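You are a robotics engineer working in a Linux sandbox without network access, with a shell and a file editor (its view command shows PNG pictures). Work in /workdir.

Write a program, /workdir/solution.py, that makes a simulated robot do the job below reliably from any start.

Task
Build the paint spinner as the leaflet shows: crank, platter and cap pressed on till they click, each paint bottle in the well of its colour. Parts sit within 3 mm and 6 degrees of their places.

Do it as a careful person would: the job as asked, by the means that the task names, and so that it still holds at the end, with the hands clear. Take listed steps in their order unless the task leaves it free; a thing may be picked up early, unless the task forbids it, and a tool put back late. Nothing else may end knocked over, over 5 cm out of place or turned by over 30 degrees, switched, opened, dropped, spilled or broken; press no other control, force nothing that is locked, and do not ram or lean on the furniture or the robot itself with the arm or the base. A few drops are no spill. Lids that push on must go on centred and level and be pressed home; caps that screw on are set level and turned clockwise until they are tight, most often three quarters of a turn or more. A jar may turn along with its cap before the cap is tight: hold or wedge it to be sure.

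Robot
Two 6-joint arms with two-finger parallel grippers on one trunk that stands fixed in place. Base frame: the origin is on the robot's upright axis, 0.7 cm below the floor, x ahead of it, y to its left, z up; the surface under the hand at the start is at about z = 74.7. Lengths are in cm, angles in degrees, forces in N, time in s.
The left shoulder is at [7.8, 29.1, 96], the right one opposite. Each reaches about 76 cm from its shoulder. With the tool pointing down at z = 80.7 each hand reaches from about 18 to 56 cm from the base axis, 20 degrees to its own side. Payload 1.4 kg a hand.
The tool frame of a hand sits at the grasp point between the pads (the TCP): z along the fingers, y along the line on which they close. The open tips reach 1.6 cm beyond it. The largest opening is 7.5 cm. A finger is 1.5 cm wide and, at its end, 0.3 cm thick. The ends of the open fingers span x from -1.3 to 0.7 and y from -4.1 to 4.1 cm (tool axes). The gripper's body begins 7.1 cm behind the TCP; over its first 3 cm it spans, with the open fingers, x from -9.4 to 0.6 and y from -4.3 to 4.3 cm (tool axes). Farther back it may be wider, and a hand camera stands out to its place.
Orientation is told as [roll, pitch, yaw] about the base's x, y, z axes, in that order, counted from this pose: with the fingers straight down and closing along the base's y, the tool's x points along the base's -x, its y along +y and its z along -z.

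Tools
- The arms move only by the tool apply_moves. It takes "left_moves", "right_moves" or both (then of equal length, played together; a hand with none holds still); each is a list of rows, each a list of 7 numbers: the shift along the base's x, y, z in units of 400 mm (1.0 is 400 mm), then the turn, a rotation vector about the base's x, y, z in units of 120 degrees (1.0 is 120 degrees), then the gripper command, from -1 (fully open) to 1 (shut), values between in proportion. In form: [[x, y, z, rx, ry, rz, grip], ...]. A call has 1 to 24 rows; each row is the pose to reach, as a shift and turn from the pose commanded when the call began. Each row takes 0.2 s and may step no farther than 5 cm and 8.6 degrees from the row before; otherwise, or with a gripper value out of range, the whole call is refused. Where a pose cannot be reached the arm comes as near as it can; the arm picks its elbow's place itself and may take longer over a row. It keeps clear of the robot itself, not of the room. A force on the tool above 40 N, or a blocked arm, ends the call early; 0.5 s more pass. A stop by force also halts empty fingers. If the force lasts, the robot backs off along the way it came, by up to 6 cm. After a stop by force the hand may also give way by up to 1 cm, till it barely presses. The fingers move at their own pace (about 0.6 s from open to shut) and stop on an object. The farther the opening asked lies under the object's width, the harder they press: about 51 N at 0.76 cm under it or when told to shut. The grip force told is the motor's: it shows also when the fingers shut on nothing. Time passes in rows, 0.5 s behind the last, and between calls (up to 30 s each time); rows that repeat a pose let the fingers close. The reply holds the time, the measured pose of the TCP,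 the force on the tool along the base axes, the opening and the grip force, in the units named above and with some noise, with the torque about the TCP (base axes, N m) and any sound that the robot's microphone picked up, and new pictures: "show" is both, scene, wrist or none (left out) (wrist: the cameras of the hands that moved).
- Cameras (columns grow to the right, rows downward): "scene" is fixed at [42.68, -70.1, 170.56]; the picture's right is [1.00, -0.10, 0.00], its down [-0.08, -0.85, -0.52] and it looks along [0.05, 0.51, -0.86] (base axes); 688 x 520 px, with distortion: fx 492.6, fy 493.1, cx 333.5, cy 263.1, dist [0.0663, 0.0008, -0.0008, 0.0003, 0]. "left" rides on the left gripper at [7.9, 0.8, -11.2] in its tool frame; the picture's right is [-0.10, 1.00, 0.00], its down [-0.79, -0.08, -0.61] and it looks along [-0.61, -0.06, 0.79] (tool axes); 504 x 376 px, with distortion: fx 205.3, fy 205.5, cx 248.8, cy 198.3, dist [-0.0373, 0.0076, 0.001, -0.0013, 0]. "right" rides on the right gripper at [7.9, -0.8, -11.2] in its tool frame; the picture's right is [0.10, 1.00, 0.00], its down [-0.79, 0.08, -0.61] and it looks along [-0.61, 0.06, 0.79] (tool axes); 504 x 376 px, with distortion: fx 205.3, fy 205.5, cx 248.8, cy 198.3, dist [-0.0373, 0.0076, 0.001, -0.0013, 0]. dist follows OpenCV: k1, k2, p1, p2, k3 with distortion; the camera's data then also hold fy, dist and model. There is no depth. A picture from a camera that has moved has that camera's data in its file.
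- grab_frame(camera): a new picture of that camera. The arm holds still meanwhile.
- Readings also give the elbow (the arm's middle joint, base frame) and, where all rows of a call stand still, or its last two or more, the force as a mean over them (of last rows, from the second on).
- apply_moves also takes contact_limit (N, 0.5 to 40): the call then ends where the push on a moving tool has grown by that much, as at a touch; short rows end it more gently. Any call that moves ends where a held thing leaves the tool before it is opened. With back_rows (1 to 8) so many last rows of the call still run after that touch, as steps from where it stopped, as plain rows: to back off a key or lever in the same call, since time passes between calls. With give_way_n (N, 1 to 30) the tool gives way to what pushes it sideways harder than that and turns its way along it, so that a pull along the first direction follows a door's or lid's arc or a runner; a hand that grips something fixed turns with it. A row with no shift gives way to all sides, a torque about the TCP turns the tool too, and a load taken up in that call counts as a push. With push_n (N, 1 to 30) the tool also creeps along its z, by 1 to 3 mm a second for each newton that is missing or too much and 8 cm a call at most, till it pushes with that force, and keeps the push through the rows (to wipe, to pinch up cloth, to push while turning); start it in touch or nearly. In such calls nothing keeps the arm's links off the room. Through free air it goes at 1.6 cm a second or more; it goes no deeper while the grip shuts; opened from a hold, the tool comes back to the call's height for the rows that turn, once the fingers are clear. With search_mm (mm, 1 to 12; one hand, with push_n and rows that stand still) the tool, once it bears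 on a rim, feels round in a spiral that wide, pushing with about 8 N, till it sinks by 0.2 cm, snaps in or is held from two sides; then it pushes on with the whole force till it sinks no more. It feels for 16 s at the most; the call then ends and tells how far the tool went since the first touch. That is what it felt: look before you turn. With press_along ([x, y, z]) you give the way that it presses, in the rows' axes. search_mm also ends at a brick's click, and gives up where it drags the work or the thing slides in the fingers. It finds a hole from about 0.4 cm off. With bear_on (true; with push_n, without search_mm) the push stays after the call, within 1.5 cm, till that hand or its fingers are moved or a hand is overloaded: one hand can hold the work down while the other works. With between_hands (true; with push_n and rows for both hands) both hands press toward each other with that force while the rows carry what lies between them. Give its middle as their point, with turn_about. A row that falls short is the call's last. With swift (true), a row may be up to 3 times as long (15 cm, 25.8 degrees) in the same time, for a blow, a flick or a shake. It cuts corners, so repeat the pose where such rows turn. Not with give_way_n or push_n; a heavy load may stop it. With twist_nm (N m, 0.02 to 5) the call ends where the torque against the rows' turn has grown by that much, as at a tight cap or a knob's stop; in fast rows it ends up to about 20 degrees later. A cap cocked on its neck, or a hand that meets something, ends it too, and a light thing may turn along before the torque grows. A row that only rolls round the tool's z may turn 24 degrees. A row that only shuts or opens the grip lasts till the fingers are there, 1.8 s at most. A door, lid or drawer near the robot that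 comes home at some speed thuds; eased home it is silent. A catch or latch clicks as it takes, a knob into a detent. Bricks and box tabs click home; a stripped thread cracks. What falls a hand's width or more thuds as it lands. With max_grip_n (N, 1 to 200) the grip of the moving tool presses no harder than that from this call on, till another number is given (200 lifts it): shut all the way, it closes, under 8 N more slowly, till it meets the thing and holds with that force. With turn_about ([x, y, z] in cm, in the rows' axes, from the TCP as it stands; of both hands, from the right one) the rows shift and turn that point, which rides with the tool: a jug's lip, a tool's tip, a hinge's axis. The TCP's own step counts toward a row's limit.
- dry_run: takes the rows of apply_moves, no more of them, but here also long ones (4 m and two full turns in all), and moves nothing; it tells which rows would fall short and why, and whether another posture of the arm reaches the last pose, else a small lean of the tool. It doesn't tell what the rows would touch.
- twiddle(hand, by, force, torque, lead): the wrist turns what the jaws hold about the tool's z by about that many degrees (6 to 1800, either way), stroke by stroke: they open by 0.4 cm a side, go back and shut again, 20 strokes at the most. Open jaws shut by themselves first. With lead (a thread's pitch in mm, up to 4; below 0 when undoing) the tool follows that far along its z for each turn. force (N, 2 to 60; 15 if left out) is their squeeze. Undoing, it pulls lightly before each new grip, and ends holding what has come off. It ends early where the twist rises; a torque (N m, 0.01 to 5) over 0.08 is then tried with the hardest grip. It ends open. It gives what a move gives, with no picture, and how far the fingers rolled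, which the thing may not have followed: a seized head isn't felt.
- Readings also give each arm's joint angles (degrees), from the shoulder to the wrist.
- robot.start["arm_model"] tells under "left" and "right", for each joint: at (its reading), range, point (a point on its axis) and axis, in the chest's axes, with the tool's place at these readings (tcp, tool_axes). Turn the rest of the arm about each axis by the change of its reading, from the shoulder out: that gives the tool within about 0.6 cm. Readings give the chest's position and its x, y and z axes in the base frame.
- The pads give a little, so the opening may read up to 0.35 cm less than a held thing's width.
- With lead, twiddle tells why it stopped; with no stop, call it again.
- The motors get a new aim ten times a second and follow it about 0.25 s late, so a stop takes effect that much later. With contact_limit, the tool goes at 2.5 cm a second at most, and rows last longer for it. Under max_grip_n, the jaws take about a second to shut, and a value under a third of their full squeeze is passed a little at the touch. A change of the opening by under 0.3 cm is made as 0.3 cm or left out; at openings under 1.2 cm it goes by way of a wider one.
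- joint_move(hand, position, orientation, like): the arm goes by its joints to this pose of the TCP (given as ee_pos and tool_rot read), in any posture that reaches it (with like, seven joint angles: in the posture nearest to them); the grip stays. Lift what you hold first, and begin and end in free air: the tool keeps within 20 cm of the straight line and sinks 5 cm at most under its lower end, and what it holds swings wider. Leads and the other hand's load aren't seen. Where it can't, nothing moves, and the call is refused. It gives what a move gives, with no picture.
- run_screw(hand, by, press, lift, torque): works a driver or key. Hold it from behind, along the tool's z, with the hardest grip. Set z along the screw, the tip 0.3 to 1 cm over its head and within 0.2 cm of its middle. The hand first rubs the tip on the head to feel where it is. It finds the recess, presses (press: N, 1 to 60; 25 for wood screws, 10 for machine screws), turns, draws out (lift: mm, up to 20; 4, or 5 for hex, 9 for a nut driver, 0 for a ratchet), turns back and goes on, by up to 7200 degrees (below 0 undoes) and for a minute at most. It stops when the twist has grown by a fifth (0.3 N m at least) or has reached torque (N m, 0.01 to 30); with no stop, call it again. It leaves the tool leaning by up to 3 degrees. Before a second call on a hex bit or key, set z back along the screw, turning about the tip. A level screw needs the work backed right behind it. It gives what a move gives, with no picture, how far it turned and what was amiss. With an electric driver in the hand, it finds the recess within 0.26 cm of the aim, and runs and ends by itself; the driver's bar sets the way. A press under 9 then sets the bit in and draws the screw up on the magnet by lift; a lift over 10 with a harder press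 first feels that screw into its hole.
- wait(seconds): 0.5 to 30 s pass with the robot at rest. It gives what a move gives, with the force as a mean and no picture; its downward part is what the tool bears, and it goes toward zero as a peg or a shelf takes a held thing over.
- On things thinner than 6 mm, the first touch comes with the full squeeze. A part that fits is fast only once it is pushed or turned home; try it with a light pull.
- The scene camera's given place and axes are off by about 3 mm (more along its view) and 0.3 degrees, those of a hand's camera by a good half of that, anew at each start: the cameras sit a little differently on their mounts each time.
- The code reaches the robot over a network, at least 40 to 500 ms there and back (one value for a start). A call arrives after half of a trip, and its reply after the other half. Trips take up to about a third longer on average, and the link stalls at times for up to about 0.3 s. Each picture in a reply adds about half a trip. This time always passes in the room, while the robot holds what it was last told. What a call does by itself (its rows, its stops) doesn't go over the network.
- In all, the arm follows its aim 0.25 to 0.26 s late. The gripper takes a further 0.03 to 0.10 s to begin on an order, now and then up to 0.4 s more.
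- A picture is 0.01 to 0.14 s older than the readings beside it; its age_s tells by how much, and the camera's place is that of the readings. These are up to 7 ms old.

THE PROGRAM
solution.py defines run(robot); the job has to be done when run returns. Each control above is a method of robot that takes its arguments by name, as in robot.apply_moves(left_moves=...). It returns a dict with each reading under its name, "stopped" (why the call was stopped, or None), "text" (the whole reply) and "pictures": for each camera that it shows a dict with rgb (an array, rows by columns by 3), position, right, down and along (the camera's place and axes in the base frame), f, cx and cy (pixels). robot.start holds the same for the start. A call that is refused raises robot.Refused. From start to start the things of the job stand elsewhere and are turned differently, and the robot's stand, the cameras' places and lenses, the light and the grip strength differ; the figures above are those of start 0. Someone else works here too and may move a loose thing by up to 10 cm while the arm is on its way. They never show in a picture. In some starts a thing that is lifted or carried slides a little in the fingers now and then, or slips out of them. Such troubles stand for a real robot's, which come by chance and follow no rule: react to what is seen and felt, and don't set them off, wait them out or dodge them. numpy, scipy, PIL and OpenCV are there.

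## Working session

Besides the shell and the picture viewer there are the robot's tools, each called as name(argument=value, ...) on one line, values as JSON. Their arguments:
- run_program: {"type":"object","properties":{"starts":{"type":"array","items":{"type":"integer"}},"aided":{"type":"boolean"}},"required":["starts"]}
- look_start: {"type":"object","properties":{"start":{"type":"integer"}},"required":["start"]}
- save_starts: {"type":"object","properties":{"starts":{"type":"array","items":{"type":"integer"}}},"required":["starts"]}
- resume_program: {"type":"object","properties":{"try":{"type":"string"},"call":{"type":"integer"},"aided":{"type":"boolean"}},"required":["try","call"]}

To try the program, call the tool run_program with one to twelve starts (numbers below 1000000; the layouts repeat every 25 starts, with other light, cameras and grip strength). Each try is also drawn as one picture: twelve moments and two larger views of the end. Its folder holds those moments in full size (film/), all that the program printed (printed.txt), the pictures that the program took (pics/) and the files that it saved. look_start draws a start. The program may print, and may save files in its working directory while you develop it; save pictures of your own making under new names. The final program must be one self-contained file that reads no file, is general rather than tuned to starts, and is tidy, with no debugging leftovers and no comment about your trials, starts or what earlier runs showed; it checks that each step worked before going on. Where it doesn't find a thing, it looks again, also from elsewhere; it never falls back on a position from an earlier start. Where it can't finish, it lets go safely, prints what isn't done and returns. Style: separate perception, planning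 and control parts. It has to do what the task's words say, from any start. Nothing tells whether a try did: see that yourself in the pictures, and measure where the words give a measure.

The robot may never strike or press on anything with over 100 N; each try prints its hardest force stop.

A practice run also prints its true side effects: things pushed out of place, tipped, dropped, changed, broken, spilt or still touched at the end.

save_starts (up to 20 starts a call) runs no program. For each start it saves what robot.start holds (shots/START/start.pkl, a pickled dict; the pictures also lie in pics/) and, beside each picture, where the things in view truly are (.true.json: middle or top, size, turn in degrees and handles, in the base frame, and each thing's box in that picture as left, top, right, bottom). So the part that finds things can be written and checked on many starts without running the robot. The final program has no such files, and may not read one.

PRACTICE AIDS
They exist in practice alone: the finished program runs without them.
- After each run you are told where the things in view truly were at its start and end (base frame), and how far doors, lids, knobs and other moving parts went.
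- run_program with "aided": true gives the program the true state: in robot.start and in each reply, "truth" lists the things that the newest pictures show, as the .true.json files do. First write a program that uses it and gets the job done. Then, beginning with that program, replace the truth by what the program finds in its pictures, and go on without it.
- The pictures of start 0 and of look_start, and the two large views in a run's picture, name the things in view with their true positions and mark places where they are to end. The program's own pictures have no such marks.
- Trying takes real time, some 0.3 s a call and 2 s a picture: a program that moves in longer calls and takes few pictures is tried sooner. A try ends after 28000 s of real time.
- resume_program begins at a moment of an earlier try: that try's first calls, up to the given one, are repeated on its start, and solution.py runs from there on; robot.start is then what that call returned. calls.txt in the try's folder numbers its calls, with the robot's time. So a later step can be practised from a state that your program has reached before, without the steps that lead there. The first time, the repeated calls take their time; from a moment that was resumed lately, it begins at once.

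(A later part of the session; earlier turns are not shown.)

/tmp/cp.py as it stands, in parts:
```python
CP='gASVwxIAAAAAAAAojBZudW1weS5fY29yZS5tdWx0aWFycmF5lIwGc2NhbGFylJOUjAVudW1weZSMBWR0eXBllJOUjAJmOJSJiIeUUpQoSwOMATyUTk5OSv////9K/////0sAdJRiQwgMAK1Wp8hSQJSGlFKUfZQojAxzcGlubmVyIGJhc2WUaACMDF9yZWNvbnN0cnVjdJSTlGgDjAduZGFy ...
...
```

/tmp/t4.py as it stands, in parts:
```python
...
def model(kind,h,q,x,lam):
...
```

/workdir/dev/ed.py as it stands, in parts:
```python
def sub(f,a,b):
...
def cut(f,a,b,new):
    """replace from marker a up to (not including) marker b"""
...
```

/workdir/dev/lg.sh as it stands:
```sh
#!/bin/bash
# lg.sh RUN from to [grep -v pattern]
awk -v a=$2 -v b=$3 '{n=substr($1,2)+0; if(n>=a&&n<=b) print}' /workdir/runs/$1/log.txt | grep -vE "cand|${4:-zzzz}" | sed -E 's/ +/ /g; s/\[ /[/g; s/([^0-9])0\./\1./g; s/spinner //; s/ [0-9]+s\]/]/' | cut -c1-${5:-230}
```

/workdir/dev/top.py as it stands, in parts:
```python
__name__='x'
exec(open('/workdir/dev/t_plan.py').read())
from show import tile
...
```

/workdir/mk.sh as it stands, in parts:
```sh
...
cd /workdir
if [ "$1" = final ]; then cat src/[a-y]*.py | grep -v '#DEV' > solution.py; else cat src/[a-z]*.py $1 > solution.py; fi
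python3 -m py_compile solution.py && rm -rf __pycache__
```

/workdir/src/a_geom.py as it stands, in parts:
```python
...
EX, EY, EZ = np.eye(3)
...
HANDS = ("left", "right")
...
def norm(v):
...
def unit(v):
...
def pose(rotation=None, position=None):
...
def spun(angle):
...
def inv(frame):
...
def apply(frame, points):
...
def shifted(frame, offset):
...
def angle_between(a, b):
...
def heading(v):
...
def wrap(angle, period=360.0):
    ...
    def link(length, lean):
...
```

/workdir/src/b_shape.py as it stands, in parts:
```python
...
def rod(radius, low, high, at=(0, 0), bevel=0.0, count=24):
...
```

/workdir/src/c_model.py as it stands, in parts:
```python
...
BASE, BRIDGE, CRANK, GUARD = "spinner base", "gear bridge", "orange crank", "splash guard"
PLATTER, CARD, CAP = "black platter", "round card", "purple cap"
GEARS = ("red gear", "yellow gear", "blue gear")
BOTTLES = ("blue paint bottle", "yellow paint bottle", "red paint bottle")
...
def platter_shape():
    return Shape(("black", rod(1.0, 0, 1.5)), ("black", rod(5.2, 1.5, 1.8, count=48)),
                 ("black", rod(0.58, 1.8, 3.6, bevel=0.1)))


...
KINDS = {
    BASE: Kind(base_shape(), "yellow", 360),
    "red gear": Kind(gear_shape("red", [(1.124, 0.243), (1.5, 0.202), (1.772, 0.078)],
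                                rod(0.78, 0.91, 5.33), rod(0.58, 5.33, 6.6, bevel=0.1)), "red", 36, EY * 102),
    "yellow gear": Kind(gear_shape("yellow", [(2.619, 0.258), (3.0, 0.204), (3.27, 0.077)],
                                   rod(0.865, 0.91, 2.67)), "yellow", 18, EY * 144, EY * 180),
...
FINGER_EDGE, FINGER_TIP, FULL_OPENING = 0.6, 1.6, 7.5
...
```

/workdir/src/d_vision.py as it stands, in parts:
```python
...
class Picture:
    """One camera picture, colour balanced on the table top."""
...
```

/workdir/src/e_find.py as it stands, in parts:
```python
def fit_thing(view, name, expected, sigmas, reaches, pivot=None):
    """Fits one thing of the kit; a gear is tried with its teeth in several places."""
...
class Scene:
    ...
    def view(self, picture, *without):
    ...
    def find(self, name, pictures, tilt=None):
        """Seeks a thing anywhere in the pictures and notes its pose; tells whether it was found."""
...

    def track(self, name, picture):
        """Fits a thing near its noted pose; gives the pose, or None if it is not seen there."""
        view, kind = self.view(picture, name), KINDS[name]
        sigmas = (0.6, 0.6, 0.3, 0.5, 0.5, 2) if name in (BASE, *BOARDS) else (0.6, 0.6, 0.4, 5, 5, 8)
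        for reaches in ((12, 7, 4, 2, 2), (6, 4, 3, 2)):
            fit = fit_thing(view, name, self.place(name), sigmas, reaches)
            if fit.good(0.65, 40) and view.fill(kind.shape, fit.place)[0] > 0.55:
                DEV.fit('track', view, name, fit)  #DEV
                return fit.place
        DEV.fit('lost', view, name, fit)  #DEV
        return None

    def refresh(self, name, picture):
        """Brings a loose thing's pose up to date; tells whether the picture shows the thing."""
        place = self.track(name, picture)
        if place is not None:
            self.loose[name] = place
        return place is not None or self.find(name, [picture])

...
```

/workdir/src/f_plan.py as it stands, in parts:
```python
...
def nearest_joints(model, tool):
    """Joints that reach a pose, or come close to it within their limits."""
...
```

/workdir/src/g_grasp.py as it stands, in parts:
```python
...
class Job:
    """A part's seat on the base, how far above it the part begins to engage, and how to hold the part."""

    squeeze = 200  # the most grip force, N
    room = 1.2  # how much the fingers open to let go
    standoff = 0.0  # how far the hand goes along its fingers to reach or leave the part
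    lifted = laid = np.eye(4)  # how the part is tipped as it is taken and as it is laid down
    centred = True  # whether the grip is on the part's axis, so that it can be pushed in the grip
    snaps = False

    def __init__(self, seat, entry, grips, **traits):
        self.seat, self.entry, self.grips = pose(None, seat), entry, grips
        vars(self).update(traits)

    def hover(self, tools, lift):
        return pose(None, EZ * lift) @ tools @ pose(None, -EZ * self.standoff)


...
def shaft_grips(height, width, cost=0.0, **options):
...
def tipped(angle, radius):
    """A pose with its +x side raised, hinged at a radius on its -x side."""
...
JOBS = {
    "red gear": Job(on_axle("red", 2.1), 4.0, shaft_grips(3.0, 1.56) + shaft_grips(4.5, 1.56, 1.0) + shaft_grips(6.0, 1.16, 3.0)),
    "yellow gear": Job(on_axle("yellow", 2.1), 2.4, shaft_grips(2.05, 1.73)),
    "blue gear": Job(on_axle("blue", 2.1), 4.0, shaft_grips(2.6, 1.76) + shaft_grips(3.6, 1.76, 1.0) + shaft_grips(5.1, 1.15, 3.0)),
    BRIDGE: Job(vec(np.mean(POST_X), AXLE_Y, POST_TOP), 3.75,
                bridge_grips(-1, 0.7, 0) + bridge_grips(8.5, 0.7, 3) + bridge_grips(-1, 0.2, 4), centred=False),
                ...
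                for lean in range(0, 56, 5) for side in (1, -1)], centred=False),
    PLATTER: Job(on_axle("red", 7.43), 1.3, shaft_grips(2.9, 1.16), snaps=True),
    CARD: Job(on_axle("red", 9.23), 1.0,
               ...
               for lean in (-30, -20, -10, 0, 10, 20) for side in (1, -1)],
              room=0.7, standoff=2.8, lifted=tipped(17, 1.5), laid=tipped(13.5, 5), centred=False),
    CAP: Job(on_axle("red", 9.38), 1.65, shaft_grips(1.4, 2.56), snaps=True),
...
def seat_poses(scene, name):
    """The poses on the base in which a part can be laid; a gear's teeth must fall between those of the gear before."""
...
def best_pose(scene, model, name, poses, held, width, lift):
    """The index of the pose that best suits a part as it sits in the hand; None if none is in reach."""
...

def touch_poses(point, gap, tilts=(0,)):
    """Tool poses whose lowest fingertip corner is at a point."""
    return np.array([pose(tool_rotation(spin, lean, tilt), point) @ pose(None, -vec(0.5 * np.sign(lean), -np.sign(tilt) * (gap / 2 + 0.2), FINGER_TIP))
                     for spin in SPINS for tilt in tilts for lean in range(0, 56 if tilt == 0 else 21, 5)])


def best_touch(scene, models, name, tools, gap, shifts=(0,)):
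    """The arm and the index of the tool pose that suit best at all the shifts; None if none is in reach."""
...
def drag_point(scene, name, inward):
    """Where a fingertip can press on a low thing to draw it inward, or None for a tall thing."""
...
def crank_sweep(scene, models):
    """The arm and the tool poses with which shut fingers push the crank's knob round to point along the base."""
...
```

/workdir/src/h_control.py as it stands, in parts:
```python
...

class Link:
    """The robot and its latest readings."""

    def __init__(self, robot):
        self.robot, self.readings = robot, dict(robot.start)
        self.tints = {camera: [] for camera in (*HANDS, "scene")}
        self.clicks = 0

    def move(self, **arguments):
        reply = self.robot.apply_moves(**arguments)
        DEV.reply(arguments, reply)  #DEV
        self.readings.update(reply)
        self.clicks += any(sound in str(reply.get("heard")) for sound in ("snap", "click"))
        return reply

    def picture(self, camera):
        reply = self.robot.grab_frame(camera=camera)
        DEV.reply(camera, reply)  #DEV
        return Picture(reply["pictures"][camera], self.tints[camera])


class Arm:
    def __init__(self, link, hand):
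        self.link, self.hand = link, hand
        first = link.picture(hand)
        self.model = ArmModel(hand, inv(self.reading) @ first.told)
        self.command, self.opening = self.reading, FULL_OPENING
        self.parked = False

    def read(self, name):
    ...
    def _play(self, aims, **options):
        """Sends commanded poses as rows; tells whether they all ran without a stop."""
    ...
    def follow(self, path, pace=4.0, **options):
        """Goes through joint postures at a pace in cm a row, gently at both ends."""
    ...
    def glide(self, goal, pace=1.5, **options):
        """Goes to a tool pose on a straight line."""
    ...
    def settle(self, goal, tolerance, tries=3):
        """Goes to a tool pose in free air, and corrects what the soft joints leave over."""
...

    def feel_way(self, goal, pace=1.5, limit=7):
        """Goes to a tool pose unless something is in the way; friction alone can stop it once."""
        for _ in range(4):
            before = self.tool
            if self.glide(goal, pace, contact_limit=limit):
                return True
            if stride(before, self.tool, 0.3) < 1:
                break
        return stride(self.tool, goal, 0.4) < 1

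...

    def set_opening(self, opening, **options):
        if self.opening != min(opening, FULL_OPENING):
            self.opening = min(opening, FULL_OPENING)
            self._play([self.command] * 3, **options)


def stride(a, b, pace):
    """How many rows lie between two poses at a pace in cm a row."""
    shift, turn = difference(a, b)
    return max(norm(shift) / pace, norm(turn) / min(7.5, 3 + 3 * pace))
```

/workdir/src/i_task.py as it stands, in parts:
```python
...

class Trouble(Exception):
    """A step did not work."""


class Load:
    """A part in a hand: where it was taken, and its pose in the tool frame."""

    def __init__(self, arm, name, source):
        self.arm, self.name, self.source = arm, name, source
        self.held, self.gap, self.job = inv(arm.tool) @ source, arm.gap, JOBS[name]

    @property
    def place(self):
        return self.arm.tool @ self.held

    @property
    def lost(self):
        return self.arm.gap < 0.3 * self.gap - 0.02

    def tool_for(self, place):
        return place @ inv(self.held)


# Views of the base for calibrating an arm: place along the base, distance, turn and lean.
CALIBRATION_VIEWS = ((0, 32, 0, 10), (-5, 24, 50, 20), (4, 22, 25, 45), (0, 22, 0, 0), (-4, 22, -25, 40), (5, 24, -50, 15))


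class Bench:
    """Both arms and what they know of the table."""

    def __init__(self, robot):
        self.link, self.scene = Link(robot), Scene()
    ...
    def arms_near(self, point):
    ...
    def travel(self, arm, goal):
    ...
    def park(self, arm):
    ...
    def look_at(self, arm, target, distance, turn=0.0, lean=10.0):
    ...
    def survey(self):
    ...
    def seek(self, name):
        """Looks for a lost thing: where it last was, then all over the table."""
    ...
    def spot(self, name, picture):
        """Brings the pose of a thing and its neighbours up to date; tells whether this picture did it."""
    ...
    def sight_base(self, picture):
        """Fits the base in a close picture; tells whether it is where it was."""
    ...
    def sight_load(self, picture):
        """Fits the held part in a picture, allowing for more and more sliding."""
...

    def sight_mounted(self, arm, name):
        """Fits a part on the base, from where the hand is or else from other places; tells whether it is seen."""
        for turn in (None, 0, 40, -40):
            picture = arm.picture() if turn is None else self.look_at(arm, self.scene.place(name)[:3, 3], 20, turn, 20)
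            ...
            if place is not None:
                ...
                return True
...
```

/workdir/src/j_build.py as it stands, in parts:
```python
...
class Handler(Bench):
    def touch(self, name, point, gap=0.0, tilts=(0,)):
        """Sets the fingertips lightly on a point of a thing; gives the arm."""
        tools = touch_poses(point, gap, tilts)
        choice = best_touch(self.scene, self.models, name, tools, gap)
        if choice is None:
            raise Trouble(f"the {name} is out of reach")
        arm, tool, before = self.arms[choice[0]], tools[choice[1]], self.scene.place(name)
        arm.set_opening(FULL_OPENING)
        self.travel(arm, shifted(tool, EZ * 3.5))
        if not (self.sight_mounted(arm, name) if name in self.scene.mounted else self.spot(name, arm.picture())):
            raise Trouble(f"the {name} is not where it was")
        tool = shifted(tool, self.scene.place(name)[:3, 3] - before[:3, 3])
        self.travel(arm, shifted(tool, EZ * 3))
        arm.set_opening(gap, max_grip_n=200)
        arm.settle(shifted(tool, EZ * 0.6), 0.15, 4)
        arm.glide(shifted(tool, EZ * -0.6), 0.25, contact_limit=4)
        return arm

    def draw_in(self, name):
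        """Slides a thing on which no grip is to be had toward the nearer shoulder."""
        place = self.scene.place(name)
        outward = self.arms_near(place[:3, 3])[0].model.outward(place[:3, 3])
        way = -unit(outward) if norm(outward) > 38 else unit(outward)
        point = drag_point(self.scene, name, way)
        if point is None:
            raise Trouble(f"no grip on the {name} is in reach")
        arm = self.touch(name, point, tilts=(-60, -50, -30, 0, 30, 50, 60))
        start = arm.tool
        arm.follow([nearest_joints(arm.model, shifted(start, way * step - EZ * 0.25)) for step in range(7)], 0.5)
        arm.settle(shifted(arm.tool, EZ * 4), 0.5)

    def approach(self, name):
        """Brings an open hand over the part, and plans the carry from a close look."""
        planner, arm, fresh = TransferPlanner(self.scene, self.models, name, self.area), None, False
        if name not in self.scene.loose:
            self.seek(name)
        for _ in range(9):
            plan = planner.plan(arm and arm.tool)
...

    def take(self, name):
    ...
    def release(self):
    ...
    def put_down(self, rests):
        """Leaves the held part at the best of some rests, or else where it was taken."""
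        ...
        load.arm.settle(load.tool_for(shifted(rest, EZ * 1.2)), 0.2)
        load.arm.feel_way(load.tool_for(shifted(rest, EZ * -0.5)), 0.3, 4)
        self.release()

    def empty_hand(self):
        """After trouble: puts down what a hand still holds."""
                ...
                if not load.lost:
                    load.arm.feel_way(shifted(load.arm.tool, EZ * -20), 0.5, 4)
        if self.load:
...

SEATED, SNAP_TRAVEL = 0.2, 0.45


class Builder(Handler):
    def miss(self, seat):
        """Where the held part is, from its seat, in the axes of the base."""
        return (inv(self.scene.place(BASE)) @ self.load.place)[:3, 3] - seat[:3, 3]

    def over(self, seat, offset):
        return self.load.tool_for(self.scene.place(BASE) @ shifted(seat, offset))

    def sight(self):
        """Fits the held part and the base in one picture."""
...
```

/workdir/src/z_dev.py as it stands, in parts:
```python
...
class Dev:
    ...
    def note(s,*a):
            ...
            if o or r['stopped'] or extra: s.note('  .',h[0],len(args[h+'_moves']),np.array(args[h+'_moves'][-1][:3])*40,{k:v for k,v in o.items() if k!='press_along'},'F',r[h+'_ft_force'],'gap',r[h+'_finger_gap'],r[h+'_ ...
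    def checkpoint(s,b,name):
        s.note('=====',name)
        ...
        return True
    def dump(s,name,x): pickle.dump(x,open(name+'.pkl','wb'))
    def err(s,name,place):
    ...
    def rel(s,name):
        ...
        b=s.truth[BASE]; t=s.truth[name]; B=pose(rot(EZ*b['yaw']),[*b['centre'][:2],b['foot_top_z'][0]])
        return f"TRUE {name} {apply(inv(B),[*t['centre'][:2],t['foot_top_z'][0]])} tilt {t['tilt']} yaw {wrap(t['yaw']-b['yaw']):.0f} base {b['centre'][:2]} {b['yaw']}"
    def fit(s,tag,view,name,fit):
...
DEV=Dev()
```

```bash
cd /workdir && cat > /tmp/e.py <<'EOF'
import sys; sys.path.insert(0,'/workdir/dev')
from ed import *
sub('c_model.py','rod(5.2, 1.5, 1.8, count=48)','rod(5.12, 1.5, 1.8, count=48)')
# ---- control
cut('i_task.py','class Trouble','class Load','')
cut('h_control.py','class Link','class Arm','''class Trouble(Exception):
    """A step did not work."""


class Link:
    """The robot, its latest readings, and how many clicks it has heard."""

    def __init__(self, robot):
        self.robot, self.readings = robot, dict(robot.start)
        self.tints = {camera: [] for camera in (*HANDS, "scene")}
        self.clicks = 0

    def _call(self, control, **arguments):
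        try:
            reply = control(**arguments)
        except self.robot.Refused as refusal:
            raise Trouble(f"a call was refused: {refusal}") from refusal
        DEV.reply(arguments.get('camera', arguments), reply)  #DEV
        self.clicks += any(sound in str(reply.get("heard")) for sound in ("snap", "click"))
        return reply

    def move(self, **arguments):
        reply = self._call(self.robot.apply_moves, **arguments)
        self.readings.update(reply)
        return reply

    def picture(self, camera):
        return Picture(self._call(self.robot.grab_frame, camera=camera)["pictures"][camera], self.tints[camera])


''')
cut('h_control.py','    def feel_way','    def set_opening','''    def feel_way(self, goal):
        """Goes to a tool pose unless something is in the way; friction alone can stop it for a moment."""
        stalls = 0
        while stalls < 2:
            left = stride(self.tool, goal, 0.3)
            if self.glide(goal, contact_limit=10 + 4 * stalls):
                return True
            stalls += stride(self.tool, goal, 0.3) > left - 1
        return stride(self.tool, goal, 0.4) < 1

    def press(self, force, rows, **options):
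        self._play([self.command] * rows, **downward(force), **options)

    def sink(self, depth, force=3):
        """Goes down till the tool bears lightly on something, or by about a depth."""
        floor, before = self.tool[2, 3] - depth, math.inf
        while floor < self.tool[2, 3] < before - 0.12:
            before = self.tool[2, 3]
            self.press(force, int(np.clip((before - floor) / 0.25, 4, 20)))

    def push(self, force, rows=2, **options):
        """Presses straight down, then eases off."""
        self.press(force, rows, **options)
        for _ in range(4):
            if self.read("ft_force")[2] < 5:
                break
            self.press(1, 6)

''')
sub('h_control.py','def stride(a, b, pace):','''def downward(force):
    return {"push_n": force, "press_along": [0, 0, -1]}


def stride(a, b, pace):''')
# ---- jobs
sub('g_grasp.py','    snaps = False\n','''    snaps = False  # whether it has to be pressed till it clicks
    seen_from = -1.0  # below this height over its seat the part cannot be told from the guard
''')
sub('g_grasp.py','shaft_grips(2.9, 1.16), snaps=True)','shaft_grips(2.9, 1.16), snaps=True, seen_from=3.5)')
sub('g_grasp.py','laid=tipped(13.5, 5), centred=False)','laid=tipped(13.5, 5), centred=False, seen_from=2.3)')
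# ---- bench
cut('i_task.py','    def sight_mounted',None,'''    def seek_base(self, arm, picture):
        """Finds the base after it has been moved."""
        if not self.scene.find(BASE, [picture]):
            self.scene.find(BASE, [self.look_at(arm, self.scene.place(BASE)[:3, 3], 38)])

    def sight_mounted(self, arm, name):
        """Fits a part on the base, from where the hand is or else from other places; tells whether it is on its seat."""
        scene, job, expected = self.scene, JOBS[name], self.scene.mounted[name]
        for turn in (None, 0, 40, -40, 20)[name == CARD:]:
            picture = arm.picture() if turn is None else self.look_at(arm, scene.place(name)[:3, 3], 18, turn, 20)
            if not self.sight_base(picture):
                if turn is not None:
                    self.seek_base(arm, picture)
                continue
            if name == PLATTER:
                return True
            for spin in sorted(range(-180, 180, 15), key=abs) if name == CRANK else [0]:
                place = scene.track(name, picture, scene.place(BASE) @ expected @ spun(spin))
                if place is not None:
                    scene.mounted[name] = inv(scene.place(BASE)) @ place
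                    DEV.note('ON BASE', scene.mounted[name][:3, 3] - job.seat[:3, 3], angle_between(scene.mounted[name][:3, 2], EZ), heading(scene.mounted[name][:3, 0]), DEV.rel(name))  #DEV
                    if job.seats(scene.mounted[name]):
                        return True
                    break
        return False
''')
sub('g_grasp.py','''    def hover(self, tools, lift):''','''    def seats(self, place):
        """Whether a pose on the base is the seat, as far as a picture can tell."""
        miss = place[:3, 3] - self.seat[:3, 3]
        return norm(miss[:2]) < 0.6 and abs(miss[2]) < 0.5 and angle_between(place[:3, 2], EZ) < 6

    def hover(self, tools, lift):''')
sub('e_find.py','''    def track(self, name, picture):
        """Fits a thing near its noted pose;''','''    def track(self, name, picture, expected):
        """Fits a thing near an expected pose;''')
sub('e_find.py','fit_thing(view, name, self.place(name), sigmas, reaches)','fit_thing(view, name, expected, sigmas, reaches)')
sub('e_find.py','self.track(name, picture)\n','self.track(name, picture, self.place(name))\n')
# ---- handler
cut('j_build.py','    def touch','    def approach','''    def touch(self, name, point, gap=0.0, tilts=(0,)):
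        """Sets the fingertips lightly on a point of a thing; gives the arm."""
        tools = touch_poses(point, gap, tilts)
        choice = best_touch(self.scene, self.models, name, tools, gap)
        if choice is None:
            raise Trouble(f"the {name} is out of reach")
        arm, tool, before = self.arms[choice[0]], tools[choice[1]], self.scene.place(name)
        arm.set_opening(FULL_OPENING)
        self.travel(arm, shifted(tool, EZ * 3.5))
        picture = arm.picture()
        if not (self.sight_base(picture) if name in self.scene.mounted else self.spot(name, picture)):
            raise Trouble(f"the {name} is not where it was")
        tool = shifted(tool, self.scene.place(name)[:3, 3] - before[:3, 3])
        self.travel(arm, shifted(tool, EZ * 3))
        arm.set_opening(gap, max_grip_n=200)
        arm.settle(shifted(tool, EZ * 0.6), 0.15, 4)
        arm.sink(1.3, 2)
        return arm

    def draw_in(self, name):
        """Slides a thing on which no grip is to be had toward the nearer shoulder."""
        place = self.scene.place(name)
        outward = self.arms_near(place[:3, 3])[0].model.outward(place[:3, 3])
        way = -unit(outward) if norm(outward) > 38 else unit(outward)
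        point = drag_point(self.scene, name, way)
        if point is None:
            raise Trouble(f"no grip on the {name} is in reach")
        arm = self.touch(name, point, tilts=(-60, -50, -30, 0, 30, 50, 60))
        arm.glide(shifted(arm.tool, way * 6), 0.4, **downward(3))
        arm.settle(shifted(arm.tool, EZ * 4), 0.5)

''')
sub('j_build.py','''        if name not in self.scene.loose:
            self.seek(name)
''','')
sub('j_build.py','load.arm.feel_way(load.tool_for(shifted(rest, EZ * -0.5)), 0.3, 4)','load.arm.sink(1.9, 2)')
sub('j_build.py','load.arm.feel_way(shifted(load.arm.tool, EZ * -20), 0.5, 4)','load.arm.sink(25)')
sub('j_build.py','SEATED, SNAP_TRAVEL = 0.2, 0.45','SEATED, SNAP_TRAVEL = 0.27, 0.3')
sub('j_build.py','''class Builder(Handler):
''','''class Builder(Handler):
    def __init__(self, robot):
        super().__init__(robot)
        self.clicked, self.done = set(), set()

''')
cut('j_build.py','    def sight(self):',None,'''    def sight(self, seat):
        """Fits the held part and the base in one picture."""
        picture = self.load.arm.picture()
        if self.miss(seat)[2] > self.load.job.seen_from:
            self.sight_load(picture)
        if not self.sight_base(picture):
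            raise Trouble("the base is not where it was")

    def present(self):
        """Carries the held part over its seat, following the base if it has been moved; gives the seat."""
        load, scene, job = self.load, self.scene, self.load.job
        for _ in range(4):
            seats = seat_poses(scene, load.name)
            choice = best_pose(scene, load.arm.model, load.name, scene.place(BASE) @ seats, load.held, load.gap, job.entry + 0.5)
            if choice is None:
                raise Trouble(f"the seat of the {load.name} is out of reach")
            self.travel(load.arm, self.over(seats[choice], EZ * max(job.entry + 2.0, job.seen_from + 0.7)))
            picture = load.arm.picture()
            self.sight_load(picture)
            if self.sight_base(picture):
                return seats[choice]
            self.seek_base(load.arm, picture)
        raise Trouble("the base is not where it was")

    def lower(self, seat):
        """Lowers the held part onto its seat; where it catches, feels for the hole or lifts and aims anew."""
        load, arm, job = self.load, self.load.arm, self.load.job
        height, aim, low_enough = job.entry + 0.4, np.zeros(3), SEATED + SNAP_TRAVEL * job.snaps + job.standoff / 6
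        for attempt in range(10):
            arm.settle(self.over(seat, EZ * max(height + 0.2, job.seen_from + 0.5)), 0.25)
            self.sight(seat)
            arm.settle(self.over(seat, aim + EZ * height), 0.12, 4)
            DEV.note('hover', self.miss(seat))  #DEV
            arm.sink(height + 0.5 - job.standoff / 4, 2 if job.standoff else 3)
            self.sight(seat)
            DEV.note('seen', self.miss(seat), DEV.rel(load.name))  #DEV
            if self.miss(seat)[2] > low_enough and job.centred:
                arm.push(8, search_mm=4)
                self.sight(seat)
                DEV.note('seen', self.miss(seat), DEV.rel(load.name))  #DEV
            miss = self.miss(seat)
            if miss[2] < low_enough:
                return
            height, aim = min(miss[2], job.entry) + 0.4, np.clip((aim - miss) * (0.6, 0.6, 0), -0.2, 0.2)
            if load.name in GEARS[1:] and miss[2] < 1.3:
                seat = seat @ spun(KINDS[load.name].period * 0.17 * (attempt + 1) * (-1) ** attempt)
        raise Trouble(f"the {load.name} does not go onto its seat")

    def insert(self):
        load, scene, clicks = self.load, self.scene, self.link.clicks
        self.lower(self.present())
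        if load.job.snaps and load.job.centred and self.link.clicks == clicks:
            load.arm.push(30, 12)
        if self.link.clicks > clicks:
            self.clicked.add(load.name)
        self.release()
        on_base = inv(scene.place(BASE)) @ scene.loose.pop(load.name)
        scene.mounted[load.name] = load.job.seat @ spun(heading(on_base[:3, 0]))

    def verify(self, name):
        """Looks whether a part is on its seat; if not, it counts as loose again."""
        arm = min(self.arms_near(self.scene.place(name)[:3, 3]), key=lambda each: each.parked)
        if not self.sight_mounted(arm, name):
            self.scene.loose[name] = self.scene.place(name)
            del self.scene.mounted[name]
            self.clicked.discard(name)
            raise Trouble(f"the {name} is not on its seat")

    def press_home(self, name):
        """Presses on a part with the fingertips till it clicks."""
        clicks, top = self.link.clicks, {CRANK: 1.97, PLATTER: 3.6, CAP: 2.7}[name]
        arm = self.touch(name, apply(self.scene.place(BASE) @ JOBS[name].seat, EZ * (top + 0.15)))
        arm.push(30, 14)
        arm.settle(shifted(arm.tool, EZ * 4), 0.6)
        arm.set_opening(FULL_OPENING)
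        if self.link.clicks == clicks:
            raise Trouble(f"the {name} does not click")
        self.clicked.add(name)
        self.verify(name)

    def aim_crank(self):
        """Pushes the crank round till it points as the leaflet shows."""
        for _ in range(6):
            sweep = abs(heading(self.scene.mounted[CRANK][:3, 0])) > 3.5 and crank_sweep(self.scene, self.models)
            if not sweep:
                return
            arm, path = self.arms[sweep[0]], sweep[1]
            if stride(arm.tool, shifted(path[0], EZ * 3.5), 4.0) > 1.5:
                arm.set_opening(FULL_OPENING)
                self.travel(arm, shifted(path[0], EZ * 3.5))
            else:
                arm.set_opening(0)
                arm.settle(shifted(path[0], EZ * 2.5), 0.3)
                if arm.feel_way(path[0]):
                    arm.follow([nearest_joints(arm.model, tool) for tool in path], 0.4, contact_limit=18)
                    self.scene.mounted[CRANK] = pose(None, self.scene.mounted[CRANK][:3, 3])
                arm.settle(shifted(arm.tool, EZ * 3.5), 0.6)
                arm.set_opening(FULL_OPENING)
            self.verify(CRANK)

    def centre_card(self):
        """Slides the card with two fingertips till it lies in the middle of the platter."""
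        for _ in range(6):
            if norm((self.scene.mounted[CARD] - JOBS[CARD].seat)[:2, 3]) < 0.18:
                return
            arm = self.touch(CARD, apply(self.scene.place(CARD), EZ * 0.15), 4.5)
            way = self.scene.place(BASE)[:3, :2] @ (JOBS[CARD].seat - self.scene.mounted[CARD])[:2, 3]
            start = arm.tool
            arm.glide(shifted(start, way + unit(way) * 0.1), 0.1, **downward(1))
            DEV.note('slid', way, arm.tool[:3, 3] - start[:3, 3])  #DEV
            arm.settle(shifted(arm.tool, EZ * 3.5), 0.6)
            arm.set_opening(FULL_OPENING)
            self.verify(CARD)

    def finish(self, name):
        """Checks a part that has been set on its seat, and does what it still needs."""
        self.verify(name)
        if name == CRANK:
            self.aim_crank()
        if name == CARD:
            self.centre_card()
        if JOBS[name].snaps and name not in self.clicked:
            self.press_home(name)

    def mount(self, name):
        self.done.discard(name)
        trouble, unsure = None, name not in self.scene.loose
        for _ in range(9):
            try:
                if name not in self.scene.mounted:
                    if unsure:
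                        self.seek(name)
                    plan, unsure = self.take(name), False
                    if plan.rest is not None:
                        self.put_down([plan.rest])
                        continue
                    self.insert()
                self.finish(name)
                self.done.add(name)
                return
            except Trouble as error:
                DEV.note('TROUBLE', error)  #DEV
                trouble, unsure = error, True
                self.empty_hand()
        raise trouble or Trouble(f"no way for the {name} to its seat was found")

    def build(self):
        """Mounts the parts in the leaflet's order, then goes once more over those that are still in view."""
        if not DEV.resume(self): self.survey()  #DEV
        #FINAL self.survey()
        for name in (*JOBS, CRANK, CAP, *BOTTLES):
            if DEV.checkpoint(self, name): continue  #DEV
            self.mount(name)

    def stand_clear(self):
        self.empty_hand()
        for arm in self.arms:
            self.park(arm)


def run(robot):
    DEV.reply('start', robot.start)  #DEV
    builder = Builder(robot)
    for stage in (builder.build, builder.stand_clear):
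        try:
            stage()
        except Trouble as trouble:
            print(f"Stopped: {trouble}.")
    missing = [name for name in JOBS if name not in builder.done]
    print(f"Not done: {', '.join(missing)}." if missing else "The paint spinner is built.")
''')
cut('z_dev.py','    def checkpoint','    def dump','''    skip=set()
    def checkpoint(s,b,name):
        if name in s.skip: s.skip.discard(name); return True
        s.note('=====',name)
        s.dump(f'cp{s.calls}',(b.scene.table,b.scene.loose,b.scene.mounted,b.area,b.link.tints,[(a.model.errors,a.model.mount,a.command,a.opening,a.parked) for a in b.arms],s.calls,s.n))
        if name==globals().get('STOP'): raise Trouble('dev stop')
    def resume(s,b):
        if 'CP' not in globals(): return False
        import base64
        b.scene.table,b.scene.loose,b.scene.mounted,b.area,b.link.tints,A,s.calls,s.n=pickle.loads(base64.b64decode(CP)); s.calls+=2
        for a,x in zip(b.arms,A): a.model.errors,a.model.mount,a.command,a.opening,a.parked=x
        s.skip=set(b.scene.mounted); b.done=set(s.skip); b.clicked=set(s.skip)
        return True
''')
sub('z_dev.py','''{apply(inv(B),[*t['centre'][:2],t['foot_top_z'][0]])} tilt {t['tilt']} yaw {wrap(t['yaw']-b['yaw']):.0f} base {b['centre'][:2]} {b['yaw']}"''','''{apply(inv(B@JOBS[name].seat),[*t['centre'][:2],t['foot_top_z'][0]])} tilt {t['tilt']} yaw {wrap(t['yaw']-b['yaw']):.0f}"''')
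sub('/workdir/mk.sh',"grep -v '#DEV' >","grep -v '#DEV' | sed 's/#FINAL //' >")
EOF
python3 /tmp/e.py && dev/rs.sh 013_start2 130; tail -3 runs/014_start2/calls.txt; head -2 runs/014_start2/calls.txt; tail -1 runs/014_start2/log.txt | cut -c1-30
```

```text
216 387.1 s apply_moves
217 387.2 s grab_frame
218 390.5 s apply_moves
1 0.1 s grab_frame
2 0.4 s grab_frame
[215 387s] seen [-0.1  -0.02  
```

resume_program(try="013_start2", call=130, aided=true)

```text
start 2: the program ran to its end; ended at 950 s after 340 calls; force stops 0; side effects: none; picture: runs/015_start2/film.png
truly, at the start (base frame, cm): spinner base middle [53.2, -1.2, 77.8], turned -93.0 degrees; red gear middle [29.7, -23.1, 78.1], turned 105.0 degrees; yellow gear middle [69.3, -20.6, 76.1], turned 129.0 degrees; blue gear middle [62.4, -47.8, 78.2], turned -123.0 degrees; gear bridge middle [48.1, -31.5, 77.7], turned -93.0 degrees; splash guard middle [60.6, 42.7, 77.9], turned 0.0 degrees; round card middle [47.5, 23.7, 77.9], turned -90.0 degrees; red paint bottle middle [36.7, -22.1, 79.8], turned 73.0 degrees; yellow paint bottle middle [43.0, -49.1, 79.0], turned -101.0 degrees; blue paint bottle middle [37.0, -1.4, 79.0], turned -13.0 degrees; orange crank middle [33.6, -14.4, 75.8], turned 60.0 degrees; black platter middle [35.4, 8.5, 76.6], turned 170.0 degrees; purple cap middle [49.5, 34.4, 76.9], turned -172.0 degrees; gear board middle [48.6, -31.5, 75.9], turned -93.0 degrees; bowl board middle [53.5, 30.5, 76.8], turned -90.0 degrees
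truly, at the end (base frame, cm): spinner base middle [53.2, -1.2, 77.8], turned -93.0 degrees; red gear middle [56.0, 4.7, 80.2], turned 126.0 degrees; yellow gear middle [55.8, 0.1, 78.2], turned 178.0 degrees; blue gear middle [55.4, -6.8, 79.8], turned -66.0 degrees; gear bridge middle [55.7, -2.2, 80.7], turned -93.0 degrees; splash guard middle [60.6, 42.7, 77.9], turned 0.0 degrees; round card middle [47.5, 23.7, 77.9], turned -90.0 degrees; yellow paint bottle middle [43.0, -49.1, 79.0], turned -101.0 degrees; blue paint bottle middle [37.0, -1.4, 79.0], turned -13.0 degrees; black platter middle [35.4, 8.5, 76.6], turned 170.0 degrees; purple cap middle [49.5, 34.4, 76.9], turned -172.0 degrees
Stopped: the base is not where it was.
Not done: orange crank, splash guard, black platter, round card, purple cap, blue paint bottle, yellow paint bottle, red paint bottle.
```

```bash
cd /workdir; dev/lg.sh 015_start2 143 235 "held change|max_grip|contact_limit.*00 $" 150 | sed -E 's/sd \[[^]]*\] //' | head -70
```

```text
[144] fit#54 held gear bridge .95 190 err [.06 -.21 .28] tilt .6/0 yaw -.2
[144] fit#55 base base .96 55 err [-.02 -.2 .41] tilt .3/0 yaw -.0
[146] fit#56 held gear bridge .96 190 err [-.03 -.03 .4 ] tilt .2/1 yaw -.1
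[146] fit#57 base base .91 150 err [-.03 -.09 .52] tilt .4/0 yaw -.0
[147] hover [.04 .03 4.18]
[148] . r 18 [. . .] {'push_n': 3} F [3.7, 1.0, 6.7] gap 4.93 52.60 
[149] . r 4 [. . .] {'push_n': 3} F [-4.8, -1.5, 1.9] gap 4.93 52.70 
[150] fit#58 held gear bridge .90 177 err [-.06 -.12 .31] tilt .4/0 yaw -.2
[150] fit#59 base base .78 180 err [-.02 -.22 .44] tilt .3/0 yaw -.3
[150] seen [-.06 -.03 .07] TRUE gear bridge [.06 .03 .02] tilt 0 yaw 0
[153] fit#60 base base .84 204 err [-.08 -.16 .47] tilt .5/0 yaw -.0
[153] fit#61 track gear bridge .99 140 err [-.12 -.07 .39] tilt .3/0 yaw -.1
[153] ON BASE [-.04 -.03 .13] .75 -.04 TRUE gear bridge [.06 .03 .02] tilt 0 yaw 0
[153] ===== orange crank
[153] plan orange crank right 4.96 slant 11.25 [20. 45. 97. 48. 5. -49.] [2.92 . 3.3 ] 3.20 None
[156] fit#62 track orange crank .88 104 err [-.38 -.42 .23] tilt 89.2/89 yaw .0
[156] plan orange crank right 4.42 slant 10.67 [22. 44. 97. 49. 4. -50.] [2.92 . 3.3 ] 3.20 None
[159] . r 5 [.01 .03 -2.8 ] {'contact_limit': 10} F [-.7, .6, 1.0] gap 3.19 .20 
[162] . r 5 [-.01 -.02 -1.76] {'contact_limit': 10} F [-1.9, -.7, 1.3] gap 3.19 .00 
[165] fit#63 held orange crank .98 93 err [-.46 -.28 .29] tilt 90.3/89 yaw .8
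[168] fit#64 held orange crank .75 100 err [-.04 -.38 .6 ] tilt 14.8/0 yaw -1.0
[168] fit#65 base base .69 32 err [.03 -.17 .49] tilt .3/0 yaw -.9
[168] fit#66 base base .71 31 err [.03 -.17 .49] tilt .3/0 yaw -.9
[172] fit#67 held orange crank .74 100 err [.11 -.32 .59] tilt .4/16 yaw -1.3
[172] fit#68 base base .00 5 err [.15 -.37 .5 ] tilt .0/0 yaw -.1
[172] fit#69 base base .00 5 err [.15 -.37 .5 ] tilt .0/0 yaw -.1
[176] fit#70 held orange crank .77 99 err [-.04 -.35 .64] tilt .5/15 yaw -1.7
[176] fit#71 base base .81 16 err [.09 -.25 .53] tilt .3/0 yaw -.9
[176] fit#72 base base .67 18 err [.12 -.22 .51] tilt .3/0 yaw -.9
[180] fit#73 held orange crank .75 100 err [.01 -.38 .55] tilt .7/15 yaw -1.6
[180] fit#74 base base .00 4 err [.05 -.25 .5 ] tilt .0/0 yaw .0
[180] fit#75 base base .00 4 err [.05 -.25 .5 ] tilt .0/0 yaw .0
[182] TROUBLE the base is not where it was
[185] . r 7 [. . .] {'push_n': 2} F [-2.1, -1.1, 4.9] gap 1.58 53.00 
[186] . r 4 [. . .] {'push_n': 2} F [-2.3, -.9, 3.6] gap 1.58 53.40 
[190] plan orange crank right 4.92 slant 10.63 [21. 44. 99. 46. 6. -54.] [2.92 . 3.3 ] 3.20 None
[193] fit#76 track orange crank .88 104 err [-.46 -.43 .07] tilt 89.0/89 yaw .5
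[193] plan orange crank right 5.74 slant 4.24 [36. 35. 112. 37. -2. 21.] [. . .98] 3.57 [29.97 -18.71 76.24]
[195] fit#77 track orange crank .97 103 err [-.33 -.25 .28] tilt 89.3/89 yaw .3
[195] plan orange crank right 4.71 slant 6.77 [36. 37. 108. 41. -3. 20.] [. . .98] 3.57 [29.97 -18.71 76.24]
[198] . r 5 [.02 -.04 -2.69] {'contact_limit': 10} F [.3, -.4, 1.8] gap 3.60 .00 
[199] . r 5 [.02 .01 -1.81] {'contact_limit': 10} F [-.3, .5, .0] gap 3.60 .20 
[202] fit#78 held orange crank .97 61 err [-.29 -.19 .28] tilt 87.8/89 yaw -.6
[206] . r 7 [. . .] {'push_n': 2} F [1.0, -1.2, 1.2] gap 1.94 53.40 
[207] . r 5 [. . .] {'push_n': 2} F [-.1, .2, 1.7] gap 1.94 53.40 
[208] . r 4 [. . .] {'push_n': 2} F [-.8, -.9, .6] gap 1.94 52.80 
[209] . r 4 [. . .] {'push_n': 2} F [.9, .6, 1.5] gap 1.94 53.30 
[210] . r 4 [. . .] {'push_n': 2} F [-1.9, -1.3, 3.4] gap 1.94 53.10 
[212] plan orange crank right 2.44 slant 19.87 [25. 52. 87. 61. 5. -12.] [2.92 . 3.3 ] 3.20 None
[215] fit#79 track orange crank 1.00 105 err [-.54 -.4 .26] tilt 89.4/89 yaw .1
[215] fit#80 track red paint bottle .97 70 err [-.39 -.47 .28] tilt 1.4/0 yaw -.0
[215] fit#81 track gear board 1.00 109 err [-.37 -.43 .04] tilt .5/0 yaw .2
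[215] plan orange crank right 3.50 slant 19.88 [26. 52. 87. 61. 1. -14.] [2.92 . 3.3 ] 3.20 None
[218] . r 5 [.05 .02 -2.8 ] {'contact_limit': 10} F [-.5, -1.4, 1.7] gap 3.19 .10 
[221] . r 5 [.06 -. -1.81] {'contact_limit': 10} F [-1.9, .6, 3.1] gap 3.19 .20 
[224] fit#82 held orange crank .98 98 err [-.45 -.33 .47] tilt 88.5/89 yaw .8
[226] fit#83 held orange crank .87 97 err [.09 -.26 .45] tilt 2.1/2 yaw -.3
[226] fit#84 base base .00 5 err [.07 -.25 .5 ] tilt .0/0 yaw .0
[226] fit#85 base base .00 5 err [.07 -.25 .5 ] tilt .0/0 yaw .0
[230] fit#86 held orange crank .95 95 err [.15 -.33 .44] tilt 1.2/0 yaw -.0
[230] fit#87 base base .92 13 err [.07 -.28 .51] tilt .4/0 yaw -1.1
[230] fit#88 base base .87 15 err [.08 -.26 .5 ] tilt .3/0 yaw -1.0
[234] fit#89 held orange crank .93 95 err [.19 -.29 .39] tilt 1.0/0 yaw .0
[234] fit#90 base base .80 20 err [.13 -.23 .5 ] tilt .4/0 yaw -1.0
[234] fit#91 base base .70 20 err [.12 -.25 .51] tilt .4/0 yaw -1.1
```

```bash
cd /workdir && python3 dev/fs.py 015_start2 64,67,65,84 2 0.75
```

```text
(no output)
```

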